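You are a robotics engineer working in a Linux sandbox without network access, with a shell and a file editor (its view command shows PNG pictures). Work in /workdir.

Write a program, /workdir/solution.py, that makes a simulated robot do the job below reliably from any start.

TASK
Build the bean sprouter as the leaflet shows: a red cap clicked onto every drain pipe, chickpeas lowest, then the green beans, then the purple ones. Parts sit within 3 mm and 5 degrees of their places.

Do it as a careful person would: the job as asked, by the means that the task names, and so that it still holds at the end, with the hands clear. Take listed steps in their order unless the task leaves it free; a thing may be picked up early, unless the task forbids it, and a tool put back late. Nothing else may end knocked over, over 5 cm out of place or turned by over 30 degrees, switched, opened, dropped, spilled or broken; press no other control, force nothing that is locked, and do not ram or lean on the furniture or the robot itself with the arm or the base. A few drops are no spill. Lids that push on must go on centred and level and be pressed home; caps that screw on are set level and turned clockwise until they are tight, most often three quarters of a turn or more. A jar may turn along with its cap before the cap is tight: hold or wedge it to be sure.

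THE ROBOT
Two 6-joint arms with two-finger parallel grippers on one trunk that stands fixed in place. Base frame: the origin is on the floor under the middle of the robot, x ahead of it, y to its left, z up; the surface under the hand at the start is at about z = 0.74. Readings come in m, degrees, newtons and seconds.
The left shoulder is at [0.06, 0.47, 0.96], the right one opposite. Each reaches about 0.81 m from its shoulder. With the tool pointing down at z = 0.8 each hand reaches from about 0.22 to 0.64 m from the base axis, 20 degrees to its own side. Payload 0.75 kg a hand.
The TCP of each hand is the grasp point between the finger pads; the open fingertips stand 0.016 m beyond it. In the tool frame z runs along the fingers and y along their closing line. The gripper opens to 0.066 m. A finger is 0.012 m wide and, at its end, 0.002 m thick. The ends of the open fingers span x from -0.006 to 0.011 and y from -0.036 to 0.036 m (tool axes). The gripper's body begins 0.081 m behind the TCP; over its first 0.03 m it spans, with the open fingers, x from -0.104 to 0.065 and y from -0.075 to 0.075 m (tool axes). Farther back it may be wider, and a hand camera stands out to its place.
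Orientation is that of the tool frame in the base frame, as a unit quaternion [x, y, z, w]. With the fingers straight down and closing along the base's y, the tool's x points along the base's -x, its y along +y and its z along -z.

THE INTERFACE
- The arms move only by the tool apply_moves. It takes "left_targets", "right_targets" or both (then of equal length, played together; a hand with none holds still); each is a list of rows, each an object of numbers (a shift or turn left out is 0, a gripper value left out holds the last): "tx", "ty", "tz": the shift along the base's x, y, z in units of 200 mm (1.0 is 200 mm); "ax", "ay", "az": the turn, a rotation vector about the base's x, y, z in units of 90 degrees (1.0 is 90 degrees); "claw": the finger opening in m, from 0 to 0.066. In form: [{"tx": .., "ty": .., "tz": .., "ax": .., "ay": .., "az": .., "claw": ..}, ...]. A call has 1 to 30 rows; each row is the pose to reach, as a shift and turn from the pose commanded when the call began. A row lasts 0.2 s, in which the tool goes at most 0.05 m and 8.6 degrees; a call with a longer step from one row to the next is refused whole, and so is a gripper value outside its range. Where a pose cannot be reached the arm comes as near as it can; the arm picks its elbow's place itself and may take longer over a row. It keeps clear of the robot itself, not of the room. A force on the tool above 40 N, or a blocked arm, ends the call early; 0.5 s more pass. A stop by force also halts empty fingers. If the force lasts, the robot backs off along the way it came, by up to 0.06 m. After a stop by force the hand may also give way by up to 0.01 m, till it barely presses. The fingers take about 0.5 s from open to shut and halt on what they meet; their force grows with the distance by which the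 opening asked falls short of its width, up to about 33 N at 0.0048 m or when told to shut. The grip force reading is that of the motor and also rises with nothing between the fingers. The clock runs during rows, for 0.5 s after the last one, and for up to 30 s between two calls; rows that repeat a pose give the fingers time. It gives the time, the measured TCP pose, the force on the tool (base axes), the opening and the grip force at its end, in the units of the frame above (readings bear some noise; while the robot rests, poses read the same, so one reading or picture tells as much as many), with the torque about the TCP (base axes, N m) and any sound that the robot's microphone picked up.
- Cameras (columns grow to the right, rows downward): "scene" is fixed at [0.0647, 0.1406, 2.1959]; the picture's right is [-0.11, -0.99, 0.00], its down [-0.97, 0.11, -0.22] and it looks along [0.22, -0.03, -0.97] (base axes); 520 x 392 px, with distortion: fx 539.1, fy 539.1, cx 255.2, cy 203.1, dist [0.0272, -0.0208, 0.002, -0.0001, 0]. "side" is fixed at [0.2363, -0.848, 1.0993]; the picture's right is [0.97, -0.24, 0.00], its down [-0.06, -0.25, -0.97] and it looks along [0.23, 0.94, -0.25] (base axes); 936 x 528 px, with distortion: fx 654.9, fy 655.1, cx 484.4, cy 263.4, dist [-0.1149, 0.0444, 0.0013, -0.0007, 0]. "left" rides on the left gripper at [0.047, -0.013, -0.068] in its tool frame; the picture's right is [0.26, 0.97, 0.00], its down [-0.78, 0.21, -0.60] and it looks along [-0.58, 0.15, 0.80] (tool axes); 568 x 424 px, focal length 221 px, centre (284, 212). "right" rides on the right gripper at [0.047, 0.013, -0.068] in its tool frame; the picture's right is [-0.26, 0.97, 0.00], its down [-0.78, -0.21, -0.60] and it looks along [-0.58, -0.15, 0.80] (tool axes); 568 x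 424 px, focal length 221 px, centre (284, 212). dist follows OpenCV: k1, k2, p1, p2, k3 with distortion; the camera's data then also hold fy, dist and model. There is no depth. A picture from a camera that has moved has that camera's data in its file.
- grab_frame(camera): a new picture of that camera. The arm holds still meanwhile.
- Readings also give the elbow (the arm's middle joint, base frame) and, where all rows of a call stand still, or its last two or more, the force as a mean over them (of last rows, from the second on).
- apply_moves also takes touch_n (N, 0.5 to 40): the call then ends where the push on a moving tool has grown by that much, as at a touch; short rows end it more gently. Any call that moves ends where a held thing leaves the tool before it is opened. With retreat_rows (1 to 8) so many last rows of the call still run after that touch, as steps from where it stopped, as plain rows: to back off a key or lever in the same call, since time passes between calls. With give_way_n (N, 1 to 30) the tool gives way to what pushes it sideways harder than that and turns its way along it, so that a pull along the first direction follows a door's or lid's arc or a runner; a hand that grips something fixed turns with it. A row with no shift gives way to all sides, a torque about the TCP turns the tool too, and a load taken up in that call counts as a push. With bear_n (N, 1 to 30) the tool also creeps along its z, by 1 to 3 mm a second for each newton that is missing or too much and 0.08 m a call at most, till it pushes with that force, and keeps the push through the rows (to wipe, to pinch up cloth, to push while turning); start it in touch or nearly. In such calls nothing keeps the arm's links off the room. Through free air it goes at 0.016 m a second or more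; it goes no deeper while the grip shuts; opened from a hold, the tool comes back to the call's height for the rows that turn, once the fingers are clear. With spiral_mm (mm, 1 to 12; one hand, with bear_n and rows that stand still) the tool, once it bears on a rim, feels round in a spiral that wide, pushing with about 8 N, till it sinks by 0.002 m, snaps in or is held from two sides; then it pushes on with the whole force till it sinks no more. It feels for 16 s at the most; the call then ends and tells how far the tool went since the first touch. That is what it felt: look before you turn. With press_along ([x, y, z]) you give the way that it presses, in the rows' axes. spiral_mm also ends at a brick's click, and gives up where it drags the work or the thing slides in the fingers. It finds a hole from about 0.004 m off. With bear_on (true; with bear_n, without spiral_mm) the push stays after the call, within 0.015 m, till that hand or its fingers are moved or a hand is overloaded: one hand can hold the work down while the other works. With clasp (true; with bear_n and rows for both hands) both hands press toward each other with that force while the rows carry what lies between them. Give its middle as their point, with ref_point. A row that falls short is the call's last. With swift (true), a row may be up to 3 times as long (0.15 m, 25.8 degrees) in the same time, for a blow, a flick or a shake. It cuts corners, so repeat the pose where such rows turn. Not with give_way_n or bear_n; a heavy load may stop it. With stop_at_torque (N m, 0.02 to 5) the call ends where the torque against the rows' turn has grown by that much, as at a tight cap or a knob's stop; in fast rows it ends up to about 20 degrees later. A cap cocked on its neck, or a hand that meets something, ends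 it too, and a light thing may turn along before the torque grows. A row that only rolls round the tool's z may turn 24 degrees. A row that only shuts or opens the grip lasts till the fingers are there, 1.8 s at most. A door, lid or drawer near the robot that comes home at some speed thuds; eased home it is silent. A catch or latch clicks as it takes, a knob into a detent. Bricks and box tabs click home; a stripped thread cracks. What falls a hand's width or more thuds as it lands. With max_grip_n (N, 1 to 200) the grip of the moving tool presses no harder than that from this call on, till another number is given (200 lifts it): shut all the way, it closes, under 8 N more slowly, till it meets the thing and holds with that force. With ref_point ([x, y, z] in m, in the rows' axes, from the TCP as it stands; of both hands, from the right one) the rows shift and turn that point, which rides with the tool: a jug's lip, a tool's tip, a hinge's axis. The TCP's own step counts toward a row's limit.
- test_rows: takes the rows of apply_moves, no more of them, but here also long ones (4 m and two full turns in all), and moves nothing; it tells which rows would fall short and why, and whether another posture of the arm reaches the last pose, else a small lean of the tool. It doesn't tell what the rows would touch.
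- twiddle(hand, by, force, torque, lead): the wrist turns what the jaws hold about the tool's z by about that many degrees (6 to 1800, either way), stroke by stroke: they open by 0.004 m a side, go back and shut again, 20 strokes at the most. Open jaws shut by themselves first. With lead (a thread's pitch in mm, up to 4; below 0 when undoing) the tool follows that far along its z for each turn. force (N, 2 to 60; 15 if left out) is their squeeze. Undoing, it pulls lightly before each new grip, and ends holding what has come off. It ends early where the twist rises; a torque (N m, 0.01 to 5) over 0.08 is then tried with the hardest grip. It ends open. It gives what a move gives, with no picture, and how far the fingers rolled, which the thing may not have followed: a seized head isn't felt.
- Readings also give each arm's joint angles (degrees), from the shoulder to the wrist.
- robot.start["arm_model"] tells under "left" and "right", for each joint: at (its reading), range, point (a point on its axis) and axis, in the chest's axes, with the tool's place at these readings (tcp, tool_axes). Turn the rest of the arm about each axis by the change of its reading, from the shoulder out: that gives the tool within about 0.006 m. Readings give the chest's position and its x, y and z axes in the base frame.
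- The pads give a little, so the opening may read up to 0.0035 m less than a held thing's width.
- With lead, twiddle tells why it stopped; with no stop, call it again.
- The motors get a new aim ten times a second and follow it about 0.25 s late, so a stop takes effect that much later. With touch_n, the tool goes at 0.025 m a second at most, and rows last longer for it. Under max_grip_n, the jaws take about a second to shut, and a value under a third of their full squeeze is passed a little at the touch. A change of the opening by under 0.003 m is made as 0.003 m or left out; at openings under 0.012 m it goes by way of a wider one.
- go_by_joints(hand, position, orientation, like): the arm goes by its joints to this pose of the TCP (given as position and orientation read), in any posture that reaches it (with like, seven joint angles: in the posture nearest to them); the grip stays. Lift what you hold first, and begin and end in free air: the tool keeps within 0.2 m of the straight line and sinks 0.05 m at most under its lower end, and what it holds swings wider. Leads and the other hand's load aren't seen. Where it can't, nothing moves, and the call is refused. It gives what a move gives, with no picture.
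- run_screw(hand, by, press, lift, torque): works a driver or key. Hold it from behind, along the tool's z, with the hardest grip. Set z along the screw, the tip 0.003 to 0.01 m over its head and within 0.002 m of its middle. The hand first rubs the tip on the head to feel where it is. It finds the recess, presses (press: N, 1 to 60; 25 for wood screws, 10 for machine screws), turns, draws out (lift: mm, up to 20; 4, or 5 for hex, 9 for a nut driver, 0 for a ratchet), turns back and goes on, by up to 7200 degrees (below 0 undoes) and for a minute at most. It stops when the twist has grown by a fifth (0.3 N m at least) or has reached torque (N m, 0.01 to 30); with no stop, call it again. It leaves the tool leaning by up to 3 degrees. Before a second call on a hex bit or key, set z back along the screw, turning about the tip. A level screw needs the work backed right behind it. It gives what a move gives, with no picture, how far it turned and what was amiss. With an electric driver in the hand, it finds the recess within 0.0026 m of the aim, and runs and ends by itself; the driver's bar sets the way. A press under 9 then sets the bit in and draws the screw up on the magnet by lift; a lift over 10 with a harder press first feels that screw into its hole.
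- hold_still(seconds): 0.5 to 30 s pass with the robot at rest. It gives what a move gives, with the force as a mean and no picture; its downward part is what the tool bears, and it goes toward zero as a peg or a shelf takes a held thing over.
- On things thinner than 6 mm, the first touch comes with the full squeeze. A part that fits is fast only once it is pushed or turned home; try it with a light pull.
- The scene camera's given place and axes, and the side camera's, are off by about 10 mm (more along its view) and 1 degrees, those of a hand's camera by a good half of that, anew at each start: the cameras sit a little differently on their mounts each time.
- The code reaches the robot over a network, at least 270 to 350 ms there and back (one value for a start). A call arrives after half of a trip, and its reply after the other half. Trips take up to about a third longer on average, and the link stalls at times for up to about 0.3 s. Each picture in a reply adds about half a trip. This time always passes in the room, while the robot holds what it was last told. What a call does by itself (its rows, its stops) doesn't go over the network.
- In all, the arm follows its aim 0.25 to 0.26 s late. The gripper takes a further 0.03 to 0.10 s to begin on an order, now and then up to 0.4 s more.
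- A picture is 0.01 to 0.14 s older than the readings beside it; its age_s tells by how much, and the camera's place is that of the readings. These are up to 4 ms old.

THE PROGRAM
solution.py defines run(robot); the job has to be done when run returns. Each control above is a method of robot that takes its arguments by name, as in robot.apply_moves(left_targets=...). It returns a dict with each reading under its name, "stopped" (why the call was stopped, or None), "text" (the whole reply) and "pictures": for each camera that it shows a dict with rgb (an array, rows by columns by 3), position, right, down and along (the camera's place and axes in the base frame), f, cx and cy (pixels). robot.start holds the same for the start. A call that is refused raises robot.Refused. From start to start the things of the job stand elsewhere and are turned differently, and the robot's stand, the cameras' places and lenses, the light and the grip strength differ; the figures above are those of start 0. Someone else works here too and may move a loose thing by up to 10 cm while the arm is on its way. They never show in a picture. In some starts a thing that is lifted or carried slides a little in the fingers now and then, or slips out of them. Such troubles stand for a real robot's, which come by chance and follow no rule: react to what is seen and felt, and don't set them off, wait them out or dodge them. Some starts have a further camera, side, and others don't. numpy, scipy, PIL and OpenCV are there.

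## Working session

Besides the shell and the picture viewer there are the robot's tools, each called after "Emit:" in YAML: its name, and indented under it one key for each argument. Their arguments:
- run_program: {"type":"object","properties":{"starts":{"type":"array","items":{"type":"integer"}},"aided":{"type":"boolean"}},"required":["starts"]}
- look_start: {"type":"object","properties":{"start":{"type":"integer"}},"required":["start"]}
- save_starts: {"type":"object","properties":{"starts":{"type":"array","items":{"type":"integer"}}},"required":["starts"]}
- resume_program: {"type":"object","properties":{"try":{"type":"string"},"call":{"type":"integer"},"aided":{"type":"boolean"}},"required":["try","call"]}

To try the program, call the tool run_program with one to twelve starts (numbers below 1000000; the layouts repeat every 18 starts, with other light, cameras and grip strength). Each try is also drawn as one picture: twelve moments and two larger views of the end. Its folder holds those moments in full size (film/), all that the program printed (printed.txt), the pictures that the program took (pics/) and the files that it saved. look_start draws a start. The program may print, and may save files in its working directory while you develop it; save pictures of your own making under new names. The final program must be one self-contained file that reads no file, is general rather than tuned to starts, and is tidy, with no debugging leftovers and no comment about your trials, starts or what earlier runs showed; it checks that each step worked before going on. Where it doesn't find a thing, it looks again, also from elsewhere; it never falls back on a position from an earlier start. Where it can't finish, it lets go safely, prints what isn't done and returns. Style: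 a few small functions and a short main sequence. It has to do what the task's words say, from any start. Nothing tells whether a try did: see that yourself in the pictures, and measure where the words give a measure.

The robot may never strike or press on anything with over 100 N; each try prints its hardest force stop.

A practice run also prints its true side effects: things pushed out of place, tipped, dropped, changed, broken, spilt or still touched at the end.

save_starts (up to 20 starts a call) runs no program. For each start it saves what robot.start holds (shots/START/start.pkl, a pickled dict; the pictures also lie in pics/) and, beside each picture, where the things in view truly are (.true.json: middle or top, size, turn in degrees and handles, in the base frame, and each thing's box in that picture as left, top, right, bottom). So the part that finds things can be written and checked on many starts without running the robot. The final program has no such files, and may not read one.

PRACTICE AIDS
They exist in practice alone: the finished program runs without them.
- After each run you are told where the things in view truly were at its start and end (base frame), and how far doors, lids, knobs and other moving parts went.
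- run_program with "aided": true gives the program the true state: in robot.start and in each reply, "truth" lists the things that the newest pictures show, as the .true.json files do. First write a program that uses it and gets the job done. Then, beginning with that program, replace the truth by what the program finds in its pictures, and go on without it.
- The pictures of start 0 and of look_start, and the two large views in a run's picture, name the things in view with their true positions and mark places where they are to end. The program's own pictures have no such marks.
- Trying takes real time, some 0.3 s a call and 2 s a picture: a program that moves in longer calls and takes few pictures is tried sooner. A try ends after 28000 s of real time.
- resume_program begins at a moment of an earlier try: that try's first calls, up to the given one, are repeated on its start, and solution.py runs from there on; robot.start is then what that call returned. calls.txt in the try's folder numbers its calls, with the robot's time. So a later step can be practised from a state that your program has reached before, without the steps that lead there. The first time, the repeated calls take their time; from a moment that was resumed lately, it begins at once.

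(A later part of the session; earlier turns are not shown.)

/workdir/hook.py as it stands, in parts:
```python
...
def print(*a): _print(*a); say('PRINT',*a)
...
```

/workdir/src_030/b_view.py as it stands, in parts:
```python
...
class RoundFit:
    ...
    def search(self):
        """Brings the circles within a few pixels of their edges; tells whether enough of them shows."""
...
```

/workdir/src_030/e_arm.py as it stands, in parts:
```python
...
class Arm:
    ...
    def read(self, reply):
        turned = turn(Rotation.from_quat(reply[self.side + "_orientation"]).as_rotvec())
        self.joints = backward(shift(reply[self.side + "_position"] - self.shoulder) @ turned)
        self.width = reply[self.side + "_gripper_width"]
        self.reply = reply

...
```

```bash
cd /workdir; cat src/b_view.py src/d_survey.py; cat hook.py; cat sim.py
```

```text
# ---------------------------------------------------------------- pictures

GOOD, FAIR = 0.45, 0.35


def camera_pose(picture):
    pose = shift(picture["position"])
    pose[:3, :3] = Rotation.from_matrix(np.c_[picture["right"], picture["down"], picture["along"]]).as_matrix()
    return pose


class View:
    """A picture with its camera's pose; `free` marks what the fingers do not cover."""

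    def __init__(self, picture, pose, joints=None):
        rgb = picture["rgb"]
        self.pose, self.joints = pose, joints
        self.focal = np.array([picture["f"], picture.get("fy", picture["f"])])
        self.centre = np.array([picture["cx"], picture["cy"]])
        if "dist" in picture:
            lens = np.r_[np.c_[np.diag(self.focal), self.centre], [Z]]
            rgb = cv2.undistort(rgb, lens, np.array(picture["dist"], float))
        self.rgb = rgb.astype(np.float32)
        smooth = cv2.GaussianBlur(self.rgb, (0, 0), 1.0)
        bright = smooth.max(2)
        dark = (bright < 0.33 * np.percentile(bright, 95)) & (np.ptp(smooth, axis=2) < 0.4 * bright + 8)
        dark = ndimage.binary_opening(np.pad(dark, 3, mode="edge"), iterations=2)[3:-3, 3:-3]
        labels, _ = ndimage.label(dark)
        fingers = dark & np.isin(labels, labels[-1])
        self.free = ~ndimage.binary_dilation(fingers, iterations=3, border_value=1)

    @property
    def eye(self):
        return origin(self.pose)

    def pixels(self, local):
        return local[..., :2] / np.maximum(local[..., 2:], 1e-3) * self.focal + self.centre

    def project(self, points):
        return self.pixels((points - self.eye) @ self.pose[:3, :3])

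    def on_level(self, pixel, z):
        """Where the ray through a pixel meets the level z."""
        ray = self.pose[:3, :3] @ np.r_[(pixel - self.centre) / self.focal, 1]
        return self.eye + ray * (z - self.eye[2]) / ray[2]

    def balanced(self):
        """Takes the colour cast off the picture, going by its pale patches."""
        bright = self.rgb.max(2)
        pale = (np.ptp(self.rgb, axis=2) < 0.25 * bright) & (bright > 120) & (bright < 250)
        white = np.median(self.rgb[pale], 0) if pale.any() else np.ones(3)
        self.rgb = self.rgb * np.float32(white[1] / white)
        return self

    def sees(self, pixels):
        return sample(self.free.astype(np.float32), pixels) > 0.99


def sample(image, pixels):
    pixels = np.clip(pixels, -9, 9999).astype(np.float32)
    return cv2.remap(image, pixels[..., 0], pixels[..., 1], cv2.INTER_LINEAR)


def edge_strips(view, pixels, normals, offsets, blur):
    """How sharply the colour changes across each circle, at offsets along its normals."""
    count = len(pixels[0])
    across = pixels[..., None, :] + offsets[:, None] * normals[..., None, :]
    across = across.reshape(-1, len(offsets), 2)
    seen = view.sees(across).reshape(-1, count, len(offsets))
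    colour = sample(cv2.GaussianBlur(view.rgb, (0, 0), blur), across).reshape(seen.shape + (3,))
    slope = np.gradient(colour, offsets, axis=2) * seen[..., None]
    slope = ndimage.uniform_filter1d(slope, 5, axis=1, mode="wrap")
    return (norm(slope) * seen).reshape(-1, len(offsets)), seen.reshape(-1, len(offsets))


class RoundFit:
    """A part's circles in a picture, under a change (three shifts, two turns) of its guessed place."""

    def __init__(self, view, guess, spread, held):
        self.view, self.guess, self.held = view, guess, held
        self.change, self.sigma = np.zeros(5), np.repeat(spread, (2, 1, 2))
        self.axes, self.rng = swing(Z, guess.axis)[:3, :3], np.random.default_rng(0)

    def posed(self, more=0):
        change, guess = self.change + more, self.guess
        axis = turn(self.axes[:, :2] @ change[3:])[:3, :3] @ guess.axis
        pivot = guess.shape.circles[0][1] * MM
        return replace(guess, foot=guess.foot + self.axes @ change[:3] + (guess.axis - axis) * pivot, axis=axis)

    def linearised(self):
        """The circles' pixels, their normals, how a change moves them along those, and which of them show."""
        view, part = self.view, self.posed()
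        points, along = part.outline(180)
        pixels = view.project(points)
        normals = unit(view.project(points + 1e-4 * along) - pixels)[..., ::-1] * [1, -1]
        moves = [view.project(self.posed(1e-5 * step).outline(180)[0]) - pixels for step in np.eye(5)]
        slopes = np.stack([(move * normals).sum(-1).ravel() * 1e5 for move in moves], 1)
        shown = ~part.hides(points, view.eye) & view.sees(pixels)
        if self.held is not None:
            shown &= ~self.held.hides(points, view.eye)
        return pixels, normals, slopes, shown.ravel()

    def best_try(self, strips, offsets, slopes, search):
        """Of random changes, ever closer around the best ones, that which puts the circles on the most edges."""
        tries = self.rng.normal(size=(4000, 5)) * search
        for shrink in 0.4 * 0.7 ** np.arange(6):
            columns = np.interp(tries @ slopes.T, offsets, np.arange(len(offsets))).round().astype(int)
            score = strips[np.arange(len(strips)), columns].mean(1)
            best = tries[np.argsort(0.002 * (((self.change + tries) / self.sigma) ** 2).sum(1) - score)[:30]]
            tries = np.r_[best, np.repeat(best, 25, 0) + self.rng.normal(size=(750, 5)) * search * shrink]
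        return best[0]

    def search(self):
        """Brings the circles within a few pixels of their edges; tells whether enough of them shows."""
        search, reach = self.sigma, np.inf
        while reach >= 3:
            pixels, normals, slopes, shown = self.linearised()
            if shown.sum() < 40:
                return False
            reach = max(np.median(norm(slopes[shown] * search)), 1.0)
            blur, offsets = max(reach / 8, 0.7), np.linspace(-3 * reach - 5, 3 * reach + 5, 121)
            strips, seen = edge_strips(self.view, pixels, normals, offsets, blur)
            strips = strips * blur / (strips * blur + self.guess.shape.contrast)
            strips = strips - ndimage.gaussian_filter1d(strips, (4 * blur + 2) / (offsets[1] - offsets[0]), axis=1)
            self.change += self.best_try((strips * seen)[shown][::3], offsets, slopes[shown][::3], search)
            search = np.minimum(search, 0.3 * reach / np.sqrt((slopes[shown] ** 2).mean(0)))
        return True

    def polish(self):
        """Draws the circles onto the nearest edges; gives the share of them that lies on one."""
        offsets = np.linspace(-2, 2, 17)
        for _ in range(3):
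            pixels, normals, slopes, shown = self.linearised()
            strips, _ = edge_strips(self.view, pixels, normals, offsets, 0.6)
            peak, strength = offsets[strips.argmax(1)], strips.max(1)
            weight = shown * (abs(peak) < 2) * strength / (strength + self.guess.shape.contrast)
            pull = weight / (1 + (peak / 0.8) ** 2) / 10
            system = (slopes.T * pull) @ slopes + np.diag(self.sigma ** -2)
            self.change += np.linalg.solve(system, slopes.T @ (pull * peak) - self.change / self.sigma ** 2)
        return (weight * (abs(peak) <= 1)).sum() / max(shown.sum(), 150)


def fit_round(view, guess, spread, held=None):
    """Fits a part's circles to the picture; spread is the guess's doubt (across, along, lean)."""
    fit = RoundFit(view, guess, spread, held)
    if not fit.search():
        return replace(guess, quality=0.0)
    quality = fit.polish()
    return replace(fit.posed(), quality=quality)


def top_view(view, grid, level):
    """The picture laid flat on a level, and where it shows anything."""
    pixels = view.project(grid + level * Z)
    return sample(view.rgb, pixels), view.sees(pixels)


def flat_grid(low, high, step):
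    xs, ys = np.meshgrid(np.arange(low[0], high[0], step), np.arange(low[1], high[1], step), indexing="ij")
    return np.stack([xs, ys, 0 * xs], -1)


def ring_scores(view, shape, grid, level, blur=1.3):
    """For each place of the grid, how well the shape's circles fit the edges around it."""
    step = norm(grid[0, 1] - grid[0, 0]) / MM
    offsets = np.arange(-int(70 / step), int(70 / step) + 1) * step
    around = offsets[:, None] + 1j * offsets
    scores = []
    for r, z in shape.circles:
        image, seen = top_view(view, grid, level + z * MM)
        dx, dy = np.gradient(cv2.GaussianBlur(image, (0, 0), blur), axis=(0, 1))
        edges = ((dx + 1j * dy) ** 2).sum(-1) * ndimage.binary_erosion(seen, iterations=2)
        kernel = np.exp(-((abs(around) - r) / (blur * step)) ** 2 - 2j * np.angle(around))
        edges /= abs(edges) + (shape.contrast / 2 / blur) ** 2
        scores.append(fftconvolve(edges, kernel, "same").real / abs(kernel).sum())
    return np.mean(scores, 0)


def tint_scores(view, grid, level, radius, tint):
    """For each place of the grid, how near the colour around it is to a tint."""
    size = 2 * int(0.75 * radius / norm(grid[0, 1] - grid[0, 0])) + 1
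    logs = np.log(top_view(view, grid, level)[0] + 5)
    return np.exp(-(norm(cv2.blur(logs[..., ::2] - logs[..., 1:2], (size, size)) - tint) / 0.28) ** 2)


def part_scores(view, shape, grid, level):
    """For each place of the grid, how well edges, colours and grain suit the shape standing there."""
    scores = ring_scores(view, shape, grid, level).clip(0)
    for r, z, tint in shape.tints:
        scores *= tint_scores(view, grid, level + z * MM, r * MM, tint)
    if shape.rough:
        corners = cv2.cornerMinEigenVal(np.log(top_view(view, grid, level + 10 * MM)[0][..., 1] + 5), 3)
        scores *= cv2.blur(np.minimum(np.sqrt(abs(corners)) / 0.02, 1), (27, 27))
    return scores


def peaks(scores, count, apart):
    """The places of the highest scores that lie apart."""
    rows, columns = np.nonzero(scores == ndimage.maximum_filter(scores, apart))
    best = np.argsort(-scores[rows, columns])[:count]
    return rows[best], columns[best]


def find_round(view, guess, within, lean):
    """Looks for a round part that stands within some distance of the guess."""
    grid = flat_grid(guess.foot - within - 0.07, guess.foot + within + 0.07, 2 * MM)
    scores = part_scores(view, guess.shape, grid, guess.foot[2])
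    scores[norm((grid - guess.foot)[..., :2]) > within] = -1
    fits = [fit_round(view, replace(guess, foot=spot + guess.foot * Z), (5 * MM, 8 * MM, lean))
            for spot in grid[peaks(scores, 3, 7)]]
    return max(fits, key=lambda fit: fit.quality)


# ---------------------------------------------------------------- the table as a whole

AREA = flat_grid((0.18, -0.68), (0.78, 0.68), 2.5 * MM)
BOARD_HALF = np.array([0.1675, 0.145])


def find_boards(view):
    """The poses of the two rectangles of a board's size that cover the most wood."""
    turns = spin(Z, np.arange(-30, 30.1, 1.5) * DEG)
    grids = [carry(shift(0.48 * X) @ pose, flat_grid((-0.4, -0.7), (0.4, 0.7), 2.5 * MM)) for pose in turns]
    wood = np.array([(tint_scores(view, grid, BOARD, 0, WOOD) - 0.6).clip(-0.1, 0.1) for grid in grids])
    wood = ndimage.uniform_filter(wood, np.r_[1, np.round(BOARD_HALF / (1.25 * MM)).astype(int) | 1])
    for _ in range(2):
        way, row, column = np.unravel_index(wood.argmax(), wood.shape)
        yield shift(grids[way][row, column]) @ turns[way]
        wood -= [norm(grid - grids[way][row, column]) < 0.25 for grid in grids]


def spot_parts(view, bench, kinds):
    """The parts of the given kinds that a picture of the whole table shows beside the stack."""
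    parts, free = [], bench.likely(AREA) * ~bench.behind_stack(view, AREA)
    for kind, shape in list(SHAPES.items())[:-1]:
        scores = free * part_scores(view, shape, AREA, BOARD) if kind in kinds else 0
        scores *= np.where(bench.over_boards(AREA) < 0, 0.6, 1) if kind == "base" else 1
        for _ in range(kinds.count(kind)):
            for other in parts:
                scores *= norm((AREA - other.foot)[..., :2]) > (shape.radius + other.shape.radius - 8) * MM
            spot = AREA[np.unravel_index(scores.argmax(), scores.shape)]
            if scores.max() > 0.05:
                parts.append(Part(kind, spot + bench.level(spot) * Z, Z, scores.max()))
    for pixel in red_spots(view, BOARD + 9 * MM) if "cap" in kinds else ():
        spot = view.on_level(pixel, BOARD + 9 * MM)
        if bench.likely(spot) > 0.3 and not bench.behind_stack(view, spot, 0):
            parts.append(Part("cap", spot + (bench.level(spot) - spot[2]) * Z, Z, bench.likely(spot)))
    return parts
# dev only
import pickle, time, traceback, copy, sys
np.set_printoptions(linewidth=200,suppress=True,precision=1)
NAMES={'sprouter base':'base','sprouter tier':'tier','water tank':'tank','chickpea sieve':'chickpea sieve','mung bean sieve':'green sieve','adzuki bean sieve':'purple sieve','sprouter lid':'lid','siphon cap':'cap'}
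CAP=[900]; LOG=[]; CALLS=[]; MOVES=[]; TRUTH=[None]; EXTRA={}; SNAP={}; TRACE=[]; SPY=[None]; T0=time.time()
def say(*a):
    s=SPY[0]; line='%d|%.0f '%((s.n,s.t) if s else (0,0))+' '.join('%.2f'%x if isinstance(x,(float,np.floating)) else str(x) for x in a); TRACE.append(line)
    if s: open('trace.txt','a').write(line+'\n')
def tpart(t):
    k=NAMES[t['name']]; c=np.array(t['centre']); tilt=t.get('tilt',0)
    if k=='cap' or tilt>3 or 'foot_top_z' not in t:
        a=(spin(Z,t.get('yaw',0)*DEG)@spin(Y,tilt*DEG))[:3,2] if k=='cap' else Z.copy()
        return Part(k,c-a*SHAPES[k].height*MM/2,a,tilt)
    return Part(k,c-Z*SHAPES[k].height*MM/2,Z.copy(),tilt)
def true(p):
    c=[tpart(t) for t in TRUTH[0] or [] if NAMES.get(t['name'])==p.kind]
    c=min(c,key=lambda q:norm(q.middle-p.middle),default=None)
    return c if c and norm(c.middle-p.middle)<.12 else None
def vs(p):
    t=true(p); return '%s %s lean %.1f q %.2f'%(p.kind,(p.middle/MM).round(),p.lean/DEG,p.quality)+(' err %s tilt %d'%((p.middle-t.middle)/MM,t.quality) if t else '')
class Spy:
    def __init__(s,robot): s.robot=robot; s.start=robot.start; s.Refused=robot.Refused; s.n=0; s.t=0; s.tag=''; TRUTH[0]=robot.start.get('truth'); SPY[0]=s
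    def __getattr__(s,name):
        def call(**kw):
            if s.n>CAP[0]: raise KeyError('call cap')
            s.n+=1; r=getattr(s.robot,name)(**kw); s.t=r.get('t',s.t)
            if name=='grab_frame':
                p=dict(r['pictures'][kw['camera']]); p.pop('rgb')
                LOG.append(dict(n=s.n,cam=kw['camera'],pic=p,truth=r.get('truth'),tag='/'.join(f.name for f in traceback.extract_stack()[-8:] if f.name in('sight','locate','pick','hover','sight_stack','line_up','scene_view','overviews'))))
                TRUTH[0]=r.get('truth')
            else:
                odd=[l for l in r['text'].splitlines() if not l.startswith(('t:','left_','right_','chest','left joints','right joints','stops so far')) and 'joints allow' not in l]
                if r.get('stopped') or odd: say('  !!',name,r.get('stopped'),[l for l in odd if l!=r.get('stopped')])
                CALLS.append(dict(n=s.n,name=name,kw=kw,r={k:v for k,v in r.items() if k not in('pictures','text','truth')},stack=[f.name for f in traceback.extract_stack()[-16:] if f.name!='g']))
            return r
        return call
def wrap(name,after,before=None,owner=None):
    f=getattr(owner,name) if owner else globals()[name]
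    def g(*a,**k):
        t=time.process_time(); b=before(*a,**k) if before else None; r=f(*a,**k); after(r,b,time.process_time()-t,*a,**k); return r
    setattr(owner,name,g) if owner else globals().__setitem__(name,g)
def bare(p): return dict(p.__dict__) if p else None
def tilt(pose): return 'tilt %.0f'%(angle(pose[:3,2],-Z)/DEG)
def off(arm,pose): return '%s %s'%((origin(arm.pose)-origin(pose))/MM,rotvec(arm.pose@inv(pose))/DEG)
def rel(bench,p):
    a,b=true(p),bench.stack and true(bench.bowl)
    return 'TRUE rel %s tilt %d'%((a.middle-b.middle-Z*(a.shape.height-b.shape.height)*MM/2)/MM,a.quality) if a and b else ''
wrap('follow',lambda r,b,t,s,path,learn=True:MOVES.append(dict(n=s.robot.n,side=s.side,q0=b[0],path=path,lag=b[1],q=s.joints.copy(),learn=learn,held=s.held and s.held.kind,force=s.reply[s.side+'_force'])),lambda s,*a,**k:(s.joints.copy(),s.lag.copy()),Arm)
wrap('look',lambda v,b,t,s:LOG[-1].update(joints=v.joints,pose=v.pose,held=bare(s.held),tool=s.pose),None,Arm)
wrap('settle',lambda r,b,t,s,goal,w:say('   settle',s.robot.n-b,off(s,goal)),lambda s,*a:s.robot.n,Arm)
wrap('press',lambda r,b,t,s,goal,f:say('   press',s.robot.n-b,off(s,goal),s.snapped,s.width/MM),lambda s,*a:s.robot.n,Arm)
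wrap('grip',lambda r,b,t,s,o:say('   grip',o/MM,s.width/MM),None,Arm)
wrap('sight',lambda r,b,t,arm,bench,m,att,w:say(' sight',arm.side,att,r and vs(r.moved(arm.camera(arm.joints))),r and (r.moved(arm.camera(arm.joints)).middle-m.middle)/MM,'cpu',t))
def cal(places,b,t,bench,scene,spotted,p0,S):
    EXTRA['cal']=dict(spotted=spotted,places=places,S={a.side:s for a,s in S.items()})
    if sum(map(len,S.values()))%12==0: say(' adjust cpu',t,[(a.flaws/FLAWS,np.sqrt((sighting_misfit(a,a.flaws,places,S[a])**2).mean(0))) for a in bench.arms if S[a]],bench.scene_flaws/SCENE_FLAWS)
wrap('adjust',cal)
def refitted(r,b,t,arm,bench,p,w,lean,least=0): LOG[-1].update(guess=b,fit=bare(p),ok=r,within=w,levels=bench.levels(p.middle),below=bare(bench.stack and bench.bowl)); say('  refit',arm.side,r,vs(p),'moved',(p.foot-b['foot'])/MM,rel(bench,p) if bench.stack and norm((p.foot-bench.bowl.foot)[:2])<.05 else '','cpu',t)
wrap('refit',refitted,lambda arm,bench,p,w,lean,least=0:bare(p))
wrap('measure_held',lambda f,b,t,arm,v,d:say('  held',vs(f),'shift',(f.middle-b.middle)@arm.pose[:3,:3]/MM,(f.axis-b.axis)@arm.pose[:3,:3]/DEG,'w',arm.width/MM),lambda arm,v,d:arm.held.moved(arm.pose))
wrap('plan_grasp',lambda r,b,t,bench,p,*a:p in bench.loose and a[2:]!=(0,) and say('  plan',p.kind,r[0],r[1] and r[1].side,r[1] and tilt(r[2])))
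wrap('move_stack',lambda r,b,t,bench,bowl:say('  stack moved',(bench.bowl.foot-b)/MM),lambda bench,bowl:bench.bowl.foot)
def truesway(bench):
    a,b=true(bench.bowl),true(bench.stack[0]); return (a.foot-b.foot)[:2]/MM if a and b else None
wrap('note_sway',lambda r,b,t,bench:say('  sway',bench.sway[:2]/MM,'true',truesway(bench)))
LAST=[None]
wrap('fit_round',lambda r,b,t,*a:LAST.__setitem__(0,r))
def lined(r,b,t,arm,bench):
    held=arm.held.moved(LOG[-1]['tool']); f=LAST[0]
    if f.kind!=bench.bowl.kind or abs(f.foot[2]-bench.bowl.foot[2])>.02: f=bench.bowl
    LOG[-1].update(fit=bare(f),guess=b); say('  line',tilt(arm.pose),r,vs(f),'moved',(f.top-Part(**b).top)/MM,rel(bench,held),'est',(held.foot-f.foot)/MM)
wrap('line_up',lined,lambda arm,bench:bare(bench.bowl))
wrap('slide',lambda r,b,t,s,goal,step=.012,learn=True:learn or say('   down',off(s,goal),s.snapped),None,Arm)
wrap('release',lambda r,b,t,arm,bench,*a:say('  release',b),lambda arm,bench,*a:(arm.held.moved(arm.pose).foot/MM,bench.stack and (arm.held.moved(arm.pose).foot-bench.bowl.foot)/MM,'F',arm.reply[arm.side+'_force']))
def snap(bench,tag):
    SNAP[bench.robot.n]=pickle.dumps(dict(tag=tag,sway=(bench.anchor,bench.sway),boards=bench.boards,scene_flaws=bench.scene_flaws,stack=[bare(p) for p in bench.stack],loose=[bare(p) for p in bench.loose],
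        arms=[{k:(bare(v) if k=='held' else [(w.free,w.focal,w.centre) for w in v] if k=='views' else v) for k,v in a.__dict__.items() if k not in('robot','reply')} for a in bench.arms])); dump(bench.robot)
def restore(robot,folder,n):
    D=pickle.loads(pickle.load(open('/workdir/runs/'+folder+'/log.pkl','rb'))['snap'][n]); b=Bench.__new__(Bench); b.robot=robot; robot.n=n; b.arms=[]; b.snags,b.visited=[],False; b.anchor,b.sway=D.get("sway",np.zeros((2,3)))
    b.boards,b.scene_flaws,b.stack,b.loose=D['boards'],D['scene_flaws'],[Part(**p) for p in D['stack']],[Part(**p) for p in D['loose']]
    for d in D['arms']:
        a=Arm.__new__(Arm); a.__dict__.update(d); a.robot=robot; a.held=a.held and Part(**a.held); a.reply=robot.start; vs_=[]
        for free,focal,centre in d['views']: v=View.__new__(View); v.free,v.focal,v.centre=free,focal,centre; vs_.append(v)
        a.views=vs_; b.arms.append(a)
    return b
wrap('add',lambda r,b,t,bench,k:say('DONE',k,'real %.0f'%(time.time()-T0)),lambda bench,k:(say('STEP',k),snap(bench,k)))
wrap('mount',lambda *a:0,lambda arm,bench:snap(bench,'mount'))
wrap('nestle',lambda r,b,t,s,goal,w,n=5:say('   down',n,off(s,goal),'F',s.reply[s.side+'_force']),None,Arm)
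def dump(spy): pickle.dump(dict(log=LOG,calls=CALLS,moves=MOVES,start={k:v for k,v in spy.start.items() if k!='pictures'},extra=EXTRA,snap=SNAP),open('log.pkl','wb'))
_print=print
def print(*a): _print(*a); say('PRINT',*a)
def devrun(f):
    def run(robot):
        spy=Spy(robot)
        try: f(spy)
        except Exception: print(traceback.format_exc()[-500:])
        dump(spy); print('calls',spy.n,'pics',len(LOG),'real %.0f'%(time.time()-T0))
    return run
run=devrun(run)
"""kinematic dry run with perfect vision: python3 sim.py layout [seed] [-v]"""
exec(open('dev.py').read()); LOG.append({})
def world(k,rng):
    T=json.load(open(f'shots/{k}/pics/000_scene.true.json'))['things']
    more=json.load(open(f'shots/{k+18}/pics/000_scene.true.json'))['things']+sum([load(d)['log'][0]['truth'] for d in glob.glob('runs/013_*') if int(d.split('start')[1])%18==k],[])
    for t in more:
        if not any(u['name']==t['name'] and np.allclose(u['centre'],t['centre'],atol=.01) for u in T): T.append(t)
    boards=[shift(t['centre'])@spin(Z,(t['yaw']+90)*DEG) for t in T if 'board' in t['name']]; parts=[]
    for t in T:
        if t['name'] in NAMES:
            if t['name']=='siphon cap': t['yaw']=rng.uniform(0,360); t.setdefault('tilt',90)
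            p=tpart(t)
            while p.kind=='cap' and p.middle[2]<.755 and min(outside(b,p.outline(16)[0]).min() for b in boards)<-.0005: t['yaw']=rng.uniform(0,360); p=tpart(t)
            if p.kind=='tier' and t.get('tilt',0)>3: a=(spin(Z,70*DEG)@spin(Y,t['tilt']*DEG))[:3,2]; p=Part('tier',p.middle-a*.022,a)
            parts.append(p)
    if len(sys.argv)>2 and int(sys.argv[2])>=10:
        m=origin(np.mean(boards,0)); rng=np.random.default_rng(int(sys.argv[2])*100+k); parts=[p for p in parts if p.kind!='cap']
        for p in parts:
            old=p.foot
            for _ in range(20):
                p.foot=old+np.r_[rng.uniform(-.02,.02,2),0]
                if p.lean<.01 and all(norm((p.foot-q.foot)[:2])>(p.shape.radius+q.shape.radius+12)*MM for q in parts if q is not p) and (min(outside(b,p.foot) for b in boards)<-.03 or p.kind=='base' and min(outside(b,p.foot) for b in boards)>.065): break
                p.foot=old
        while sum(p.kind=='cap' for p in parts)<4:
            side=1 if sum(p.kind=='cap' for p in parts)<2 else -1
            c=m+[rng.uniform(-.2,-.11) if rng.random()<.7 else rng.uniform(-.1,.11),side*rng.uniform(.13,.42),0]; u=rng.random(); a=Z if u<.12 else -Z if u<.16 else spin(Z,rng.uniform(0,7))[:3,0]
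            e=min(outside(b,c) for b in boards); c[2]=(BOARD if e<0 else TABLE)+(.012 if a[2] else .009); p=Part('cap',c-a*.012,a); O=p.outline(16)[0].reshape(-1,3)
            if (e<-.004 or min(outside(b,O).min() for b in boards)>0) and min(q.distance(O).min() for q in parts)>.02 and min(norm((O[:,None]-carry(b,PEGS))[...,:2]).min() for b in boards)>.004 and min(norm((c-carry(b,PEGS))[...,:2]).min() for b in boards)>.012: parts.append(p)
    return boards,parts
class Rob:
    class Refused(Exception): pass
    def __init__(s,k): s.start=pickle.load(open(f'shots/{k}/start.pkl','rb')); s.r=dict(s.start); s.n=0; s.t=0; s.P={h:shift(s.start[h+'_position'])@turn(Rotation.from_quat(s.start[h+'_orientation']).as_rotvec()) for h in('left','right')}; s.worst=9
    def rep(s):
        s.n+=1; s.t+=.85
        for h in s.P: s.r[h+'_position']=origin(s.P[h]).tolist(); s.r[h+'_orientation']=Rotation.from_matrix(s.P[h][:3,:3]).as_quat().tolist()
        return dict(s.r,heard='snap' if any(f.name=='press' for f in traceback.extract_stack()) else '')
    def go_by_joints(s,hand,position,orientation,like): s.P[hand]=shift(position)@turn(Rotation.from_quat(orientation).as_rotvec()); return s.rep()
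    def apply_moves(s,**kw):
        for h in s.P:
            if h+'_targets' in kw:
                P0=s.P[h].copy(); arm=[a for a in B.arms if a.side==h][0]; assert len(kw[h+'_targets'])<=30
                for r in kw[h+'_targets']:
                    P=turn(np.array([r['ax'],r['ay'],r['az']])*90*DEG)@P0; P[:3,3]=origin(P0)+.2*np.array([r['tx'],r['ty'],r['tz']]); d=inv(s.P[h])@P
                    assert norm(origin(d))<.05 and norm(rotvec(d))<8.6*DEG; s.P[h]=P; s.t+=.2
                    if norm(origin(d))>.014:
                        g=B.gaps(carry(P,hand_points(arm.claw,arm.held)[0])).min(1)
                        if g.min()<.006: print('  close',s.n,h,g.argmin(),g.min()/MM,[f.name for f in traceback.extract_stack()[-12:] if f.name!='g'][-7:-3])
                    if slack(backward(shift(-arm.shoulder)@P))<-4*DEG: print('  limit',backward(shift(-arm.shoulder)@P)/DEG)
        return s.rep()
    def grab_frame(s,camera): s.n+=1; s.t+=2.4; return dict(pictures=s.start['pictures'])
STIFFNESS*=1e3
def softness(q): return 0*q,0*q
k=int(sys.argv[1]); rng=np.random.default_rng(int(sys.argv[2]) if len(sys.argv)>2 else 0); rob=Rob(k); B=Bench(rob); B.boards,B.loose=world(k,rng); NOTES=[]
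def say(*a):
    if '-v' in sys.argv: print(*a)
    if 'plan' in a[0]: NOTES.append('%s:%s%s/%.1f'%(a[1][:3],a[3] and a[3][0],a[4] and a[4][5:],a[2]))
def dump(r): pass
def refit(arm,bench,p,w,lean,least=0):
    arm.look()
    if any(f.name=='find_on_stack' for f in traceback.extract_stack()) and p.kind!=bench.bowl.kind: return False
    if p.kind=='cap' and p.foot[2]<.775:
        m=p.middle; p.axis=Z if p.lean<30*DEG else -Z if p.lean>150*DEG else unit(p.axis*[1,1,0]); m[2]=bench.level(m)+(.012 if p.axis[2] else .009); p.foot=m-p.axis*.012
    return True
def measure_held(arm,v,d): return arm.held.moved(arm.pose)
def gripping(arm): return arm.held is not None
def fit_round(view,g,*a): LAST[0]=g; return replace(g,quality=1)
def scene_view(bench):
    for arm in bench.arms: put_away(arm,bench)
    v=copy.copy(B.arms[0].views[0]); v.joints=None; return v
def spot_parts(view,bench,kinds): return list(bench.loose)
for a in B.arms: a.park(); a.doubt=.012
if '-i' in sys.argv: raise SystemExit
t0=time.time()
try:
    for kind in STEPS:
        if any(p.kind==kind for p in B.loose): add(B,kind)
        else: print('missing',kind); B.stack.append(seat_for(B,kind))
except Failed as e: print('FAILED',e)
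print(k,'site',B.stack[0].foot[:2]/MM,'calls',rob.n,'time %.0f cpu %.0f'%(rob.t,time.time()-t0),' '.join(NOTES))
```

```bash
cd /workdir; cat tr.sh; cat ed.py; ls runs | tail -30; grep -n -E "STEP|down|release|refit" runs/030_start133/trace.txt | tail -60 | cut -c1-170
```

```text
#!/bin/bash
# tr.sh run_start from to
awk -F'|' -v a=${2:-0} -v b=${3:-99999} '$1+0>=a && $1+0<=b' runs/$1/trace.txt | grep -v -e ' sight ' -e 'adjust cpu' | sed -E 's/ cpu [0-9.]+//; s/ +/ /g; s/\[ /[/g; s/ \]/]/g; s/-0\. /0 /g; s/([0-9])\. /\1 /g; s/([0-9])\.\]/\1]/g; s/^([0-9]+)\|[0-9]+/\1/; s/array//g' | cut -c1-${4:-170}
def sub(f,a,b):
    f=f if '.' in f else __import__('glob').glob('/workdir/src/%s_*.py'%f)[0]
    s=open(f).read(); assert s.count(a)==1,(f,a,s.count(a)); open(f,'w').write(s.replace(a,b))
def cut(f,a,b,new):
    p=f if '.' in f else __import__('glob').glob('/workdir/src/%s_*.py'%f)[0]; s=open(p).read(); i=s.index(a); j=s.index(b,i) if b else len(s); open(p,'w').write(s[:i]+new+s[j:])
028_start104
028_start105
028_start106
028_start107
028_start108
028_start109
028_start110
028_start111
029_start112
029_start113
029_start114
029_start115
029_start116
029_start117
029_start124
029_start126
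029_start127
029_start128
030_start115
030_start127
030_start128
030_start129
030_start130
030_start131
030_start132
030_start133
030_start136
030_start137
030_start138
030_start139
277:405|1079   refit left True tier [323.  38. 877.] lean 0.2 q 0.54 err [-4.  -3.8  0.2] tilt 0 moved [-0.7  1.3 -2.2] TRUE rel [ 1. -1. 38.] tilt 0 cpu 0.38
279:405|1079 STEP cap
280:411|1093   refit left True cap [406. 353. 761.] lean 89.9 q 0.86 err [-4.2 -4.2 -0.2] tilt 89 moved [-10.9  -9.4   8.8]  cpu 0.80
283:413|1099   refit left True cap [406. 352. 761.] lean 90.0 q 0.99 err [-4.2 -4.8  0. ] tilt 89 moved [-0.  -0.6  0.2]  cpu 1.28
289:425|1127    down [ 1.1  0.3 -0.4] [ 0.1 -0.2 -0.1] False
291:427|1132   release (array([416.6, 427. , 753.3]), array([  93.8,  388.7, -101.7]), 'F', [-0.6, -0.6, 0.1])
292:429|1135   refit left True cap [417. 426. 764.] lean 0.3 q 0.94 err [-3.4 -4.5 -0.1] tilt 0 moved [-0.1 -0.5 -1.4]  cpu 1.44
294:431|1142   refit left True tier [323.  37. 877.] lean 0.2 q 0.58 err [-4.  -4.7  0.2] tilt 0 moved [ 0.1 -1.   0.2] TRUE rel [0. 0. 0.] tilt 0 cpu 0.37
297:433|1146   refit left True cap [416. 427. 764.] lean 0.3 q 0.93 err [-3.8 -4.1 -0. ] tilt 0 moved [-0.4  0.4  0. ]  cpu 1.11
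305:444|1172    down [-0.4  0.3 -0.5] [-0.1 -0.1  0.1] False
308:448|1188    down 5 [-0.6 -0.2  0.6] [-0.   0.1  0.1] F [-0.9, 0.5, -2.1]
310:450|1193   release (array([322.7,  38.2, 857.2]), array([-0.7,  0.7,  2.2]), 'F', [-0.9, 0.5, -2.1])
312:450|1193 STEP purple sieve
313:455|1203   refit right True purple sieve [ 365. -130.  766.] lean 0.2 q 0.62 err [-3.9 -3.6 -0.2] tilt 0 moved [ 0.1  5.4 -0.2]  cpu 0.79
315:457|1207   refit right True tier [325.  39. 878.] lean 0.3 q 0.58 err [-3.9 -3.9  0.8] tilt 0 moved [1.6 1.4 0.8] TRUE rel [0. 0. 0.] tilt 0 cpu 0.28
318:459|1211   refit right True purple sieve [ 365. -130.  766.] lean 0.4 q 0.63 err [-3.7 -4.1 -0. ] tilt 0 moved [ 0.3 -0.6  0.1]  cpu 0.28
327:471|1244    down 5 [0.3 1.1 1.5] [ 0.3 -0.1  0.1] F [3.7, 5.1, 5.1]
328:473|1254    down 5 [-0.2 -0.2  0.3] [ 0.2 -0.1  0. ] F [-1.2, -1.6, -0.3]
329:477|1274    down 10 [-0.2 -0.1 -0. ] [ 0.3 -0.   0.1] F [0.3, 0.7, -0.3]
331:479|1279   release (array([322.9,  38.9, 859.9]), array([-1.8, -0.5,  4.9]), 'F', [0.3, 0.7, -0.3])
332:481|1284   refit right True purple sieve [324.  38. 873.] lean 0.3 q 0.67 err [-2.5 -3.5  0. ] tilt 0 moved [ 0.7 -0.4 -0.8] TRUE rel [0. 1. 4.] tilt 0 cpu 0.25
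334:481|1284 STEP tank
335:486|1295   refit left True tank [393. 211. 774.] lean 0.3 q 0.68 err [-3.5 -4.   0.2] tilt 0 moved [-0.1  1.   0.2]  cpu 0.78
337:488|1299   refit left True tier [322.  38. 877.] lean 0.3 q 0.64 err [-3.6 -2.7  0.3] tilt 0 moved [-2.3 -1.1  0.3] TRUE rel [0. 0. 0.] tilt 0 cpu 0.23
340:490|1303   refit left True tank [393. 210. 774.] lean 0.2 q 0.72 err [-3.3 -4.7 -0. ] tilt 0 moved [ 0.3 -0.8 -0.2]  cpu 0.31
348:502|1335    down 5 [2.1 0.1 1.2] [-0.2 -0.2  0. ] F [0.9, -3.0, 0.7]
349:504|1345    down 5 [0.7 1.  1. ] [-0.1 -0.1  0. ] F [-2.0, 0.7, -1.9]
351:506|1350   release (array([323.6,  39.3, 894.3]), array([ 1.3,  1.1, 39.3]), 'F', [-2.0, 0.7, -1.9])
352:508|1352   refit left True tank [324.  39. 916.] lean 0.4 q 0.70 err [-4.1 -3.6  1.2] tilt 0 moved [ 0.2  0.2 -0.1] TRUE rel [ 0.  0. 38.] tilt 0 cpu 0.30
354:508|1352 STEP cap
355:513|1362   refit right True cap [ 299. -305.  761.] lean 89.9 q 0.98 err [-3.8 -4.7  0.2] tilt 89 moved [-2.5 18.8  9.2]  cpu 0.74
358:516|1371   refit right True cap [ 299. -305.  761.] lean 89.9 q 0.98 err [-3.8 -5.   0.2] tilt 89 moved [ 0.1 -0.2 -0. ]  cpu 0.71
364:530|1403    down [-0.4  0.1  0.9] [-0.1  0.2  0.1] False
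366:532|1407   release (array([ 489.5, -366.6,  742.7]), array([ 167.3, -404.8, -150.3]), 'F', [-3.1, 0.4, 0.3])
367:534|1411   refit right True cap [ 490. -368.  752.] lean 0.1 q 0.92 err [-3.3 -2.7  0.3] tilt 0 moved [ 0.2 -1.1 -2.4]  cpu 0.79
369:536|1417   refit right True tank [325.  39. 916.] lean 0.3 q 0.66 err [-2.9 -3.6  0.6] tilt 0 moved [2.9 1.3 0.6] TRUE rel [0. 0. 0.] tilt 0 cpu 0.18
372:539|1424   refit right True cap [ 490. -368.  752.] lean 0.3 q 0.91 err [-2.9 -2.5  0. ] tilt 0 moved [ 0.4  0.3 -0.3]  cpu 0.79
380:551|1453    down [ 0.3 -0.8  1.5] [-0.  -0.1  0.1] False
383:554|1466    down 5 [-0.4 -0.7  1.6] [ 0.1 -0.1 -0.1] F [1.2, 1.0, -0.1]
385:556|1471   release (array([322.2,  37.6, 899.8]), array([-2. , -1.5,  6.8]), 'F', [1.2, 1.0, -0.1])
387:556|1471 STEP lid
388:561|1480   refit right True lid [ 395. -259.  770.] lean 0.2 q 0.84 err [-3.4 -3.4  0.5] tilt 0 moved [-0.4  0.5  0.5]  cpu 0.38
390:563|1485   refit right True tank [323.  38. 915.] lean 0.2 q 0.66 err [-3.  -3.9  0. ] tilt 0 moved [-1.1 -1.1  0. ] TRUE rel [0. 0. 0.] tilt 0 cpu 0.18
393:566|1492   refit right True lid [ 395. -259.  770.] lean 0.2 q 0.83 err [-3.3 -3.4  0.1] tilt 0 moved [ 0.1  0.1 -0.3]  cpu 0.12
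401:579|1527    down 5 [0.3 0.2 3.2] [ 0.1 -0.1 -0.1] F [-0.4, 0.7, -2.7]
402:583|1547    down 10 [ 0.5 -0.6  4. ] [-0.1 -0.1 -0.1] F [0.9, 1.2, -0.6]
404:585|1552   release (array([323.6,  37.7, 937.1]), array([ 0.6, -0.4, 44.1]), 'F', [0.9, 1.2, -0.6])
405:588|1558   refit right True lid [324.  38. 952.] lean 3.5 q 0.83 err [-2.7 -3.5  0. ] tilt 3 moved [ 1.7  1.3 -3. ] TRUE rel [ 2.  2. 41.] tilt 3 cpu 0.15
407:592|1568   refit left True lid [324.  38. 952.] lean 3.2 q 0.77 err [-2.8 -4.4 -0.2] tilt 3 moved [-0.1 -1.1 -0.2] TRUE rel [ 2.  2. 41.] tilt 3 cpu 0.18
413:604|1595    down [ 0.9 -0.1 -0.6] [-0.2 -0.1 -0.2] False
415:606|1599   release (array([451. , 379.8, 751.9]), array([ 128. ,  341.7, -141.1]), 'F', [0.7, -1.3, -1.8])
416:608|1601   refit left True lid [452. 379. 769.] lean 0.3 q 0.81 err [-3.2 -4.5 -1. ] tilt 0 moved [ 0.9 -0.4 -0.9]  cpu 0.43
418:610|1606   refit left True tank [321.  37. 916.] lean 0.1 q 0.64 err [-3.9 -3.3  0.9] tilt 0 moved [-2.  -1.5  0.9] TRUE rel [0. 0. 0.] tilt 0 cpu 0.27
421:612|1610   refit left True lid [451. 380. 769.] lean 0.3 q 0.80 err [-4.  -4.3 -1.2] tilt 0 moved [-0.8  0.3 -0.2]  cpu 0.13
429:625|1645    down 5 [ 0.8 -1.5  1. ] [-0.3 -0.2 -0.1] F [1.9, -2.1, -1.4]
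430:627|1655    down 5 [ 1.2 -1.3  2.9] [-0.6 -0.4 -0.1] F [1.3, -2.5, -0.3]
431:629|1666    down 5 [ 0.2 -0.6  1.4] [-0.2 -0.1  0. ] F [0.6, -2.3, 0.3]
432:633|1686    down 10 [ 0.7 -0.4  1.5] [-0.2 -0.3  0. ] F [-1.7, 2.4, -2.9]
434:635|1690   release (array([323.5,  37.5, 936.7]), array([ 2.4,  0.9, 43.7]), 'F', [-1.7, 2.4, -2.9])
435:637|1692   refit left True lid [322.  38. 949.] lean 0.3 q 0.75 err [-3.1 -3.7 -0.2] tilt 0 moved [-1.6  0.7 -5.9] TRUE rel [ 0. -1. 38.] tilt 0 cpu 0.24
```

```bash
cd /workdir; cat > t68.py <<'E'
import glob,re,sys,numpy as np
from collections import defaultdict
R=defaultdict(list)
for d in sorted(glob.glob('runs/029_*')+glob.glob('runs/030_*')):
    step=None; downs=[]
    L=open(d+'/trace.txt').read().splitlines()
    for i,l in enumerate(L):
        if ' STEP ' in l: step=l.split('STEP ')[1]; downs=[]
        m=re.search(r'down (5|10) \[([^\]]*)\]',l)
        if m: downs.append(float(m.group(2).split()[2]))
        m=re.search(r'release \(array\(\[[^\]]*\]\), array\(\[([^\]]*)\]',l)
        if m:
            v=[float(x) for x in m.group(1).split(',')]
            if abs(v[0])<8 and abs(v[1])<8 and step!='cap':
                k='sieve' if 'sieve' in step else step
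                nxt=re.search(r'moved \[([^\]]*)\]',L[i+1]); 
                R[k].append((v[2],float(nxt.group(1).split()[2]) if nxt else np.nan,downs))
            downs=[]
for k,v in R.items():
    z=np.array([x[0] for x in v]); m=np.array([x[1] for x in v])
    print(k,len(v),'rel z pct',np.percentile(z,[0,10,50,90,100]).round(1),'drop',np.nanpercentile(m,[0,10,50,90,100]).round(1))
    if k=='lid':
        for x in v: print('   ',x)
E
python3 t68.py
```

```text
tier 67 rel z pct [36.1 38.7 40.  43.3 45.6] drop [-7.7 -3.6 -1.   0.6  8. ]
sieve 63 rel z pct [ 3.3  4.9  7.8 12.6 19.3] drop [-14.2  -8.7  -3.7  -1.9   0.8]
tank 21 rel z pct [37.5 38.  40.  43.1 43.4] drop [-5.7 -4.2 -1.3  0.   0.9]
lid 22 rel z pct [39.4 40.3 41.7 44.6 52.3] drop [-11.6  -6.1  -3.8  -2.7  -1.7]
    (41.7, -4.3, [2.7, 2.1])
    (40.8, -3.3, [1.3, 0.6, 0.2, 1.7])
    (40.8, -4.5, [-0.0, 2.2, 1.7])
    (40.5, -3.4, [1.4, 2.3])
    (42.1, -4.1, [1.8, 2.6, 0.4])
    (40.8, -4.0, [0.6, 1.5, 1.8])
    (39.4, -3.4, [0.4, 1.9])
    (42.9, -6.1, [2.7, 0.9, 2.2])
    (52.3, -11.6, [8.9, 1.4, 4.9])
    (43.7, -2.8, [3.9, 1.0, 1.8])
    (43.0, -5.0, [1.5, 1.6, 2.9])
    (44.7, -6.0, [3.5, 2.2, 1.7])
    (40.3, -1.7, [5.9, -3.1, 0.3])
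    (41.6, -2.4, [2.8, 1.4])
    (43.2, -5.4, [1.6, 2.3, 2.5])
    (39.7, -3.5, [0.5, 1.2, 1.0])
    (44.1, -3.0, [3.2, 4.0])
    (43.7, -5.9, [1.0, 2.9, 1.4, 1.5])
    (41.3, -2.7, [1.9, 0.9, 1.5])
    (40.6, -3.5, [2.0, 1.5])
    (48.8, -11.5, [1.3, 2.9, 2.3, 5.5])
    (41.1, -3.7, [0.9, 2.0, 1.3])
```

```bash
cd /workdir; cat > t69.py <<'E'
import glob,re,sys,numpy as np
for d in sorted(glob.glob('runs/029_*')+glob.glob('runs/030_*')):
    step=None; downs=[]
    L=open(d+'/trace.txt').read().splitlines()
    for i,l in enumerate(L):
        if ' STEP ' in l: step=l.split('STEP ')[1]; downs=[]
        m=re.search(r'down (5|10) \[([^\]]*)\].*F \[(.*)\]',l)
        if m: downs.append('%s/%s'%(m.group(2).split()[2],m.group(3).split(',')[2].strip()))
        m=re.search(r'release \(array\(\[[^\]]*\]\), array\(\[([^\]]*)\]',l)
        if m:
            v=[float(x) for x in m.group(1).split(',')]
            if abs(v[0])<8 and abs(v[1])<8 and step!='cap':
                k='sieve' if 'sieve' in step else step
                nxt=re.search(r'moved \[([^\]]*)\]',L[i+1]); 
                if v[2]-(4 if k=='sieve' else 38)>6.5: print(d[5:],l.split('|')[0],k,v[2],nxt and nxt.group(1).split()[2],downs)
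            downs=[]
E
python3 t69.py
```

```text
029_start113 110 tier 45.6 -5.5 ['4.3/0.6', '2.9/-1.2']
029_start116 297 sieve 10.7 -7. ['3.4/-0.7', '4.1/-0.3', '0.1/-1.8']
029_start116 417 sieve 15.0 -11. ['1.5/-1.9', '6.6/-0.1', '4.1/-0.4']
029_start117 371 tier 45.5 -7.7 ['1.4/-2.4', '5./-1.6', '1.3/-0.6']
029_start124 183 sieve 12.7 -8.8 ['3.5/-0.1', '1.3/-0.7', '2.4/-0.5', '2.8/-0.3']
029_start124 400 sieve 13.8 -10.5 ['4.7/0.4', '4.8/1.1', '1.3/0.1']
029_start127 398 sieve 12.0 -5.2 ['4.5/-0.7', '1.3/-1.6', '-0.1/-2.1', '3.2/-0.5']
029_start127 583 lid 52.3 -11.6 ['8.9/-1.9', '1.4/-1.9', '4.9/-0.1']
030_start127 353 sieve 11.8 -5.5 ['3.5/6.1', '0.4/-2.2', '3.4/0.3', '1.8/-2.0']
030_start127 566 lid 44.7 -6. ['3.5/0.2', '2.2/-2.2', '1.7/-3.1']
030_start128 453 sieve 19.3 -14.2 ['3.8/-1.6', '6.4/-0.3', '5.7/0.4', '0.7/-1.1']
030_start129 193 sieve 15.2 -11.6 ['4.7/0.1', '2.6/-0.2', '5.3/-1.8', '-0./-1.4']
030_start130 307 sieve 17.7 -13.8 ['3./-1.7', '5.1/0.1', '3.2/0.1', '3.5/-1.4']
030_start133 118 tier 45.2 -4.9 ['6.3/2.1', '0.6/-2.0']
030_start138 566 lid 48.8 -11.5 ['1.3/-1.8', '2.9/-1.2', '2.3/-1.4', '5.5/-0.4']
030_start139 422 sieve 14.5 -12. ['0.4/0.1', '5./-0.2', '3.8/-2.1', '2.6/-1.0']
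```

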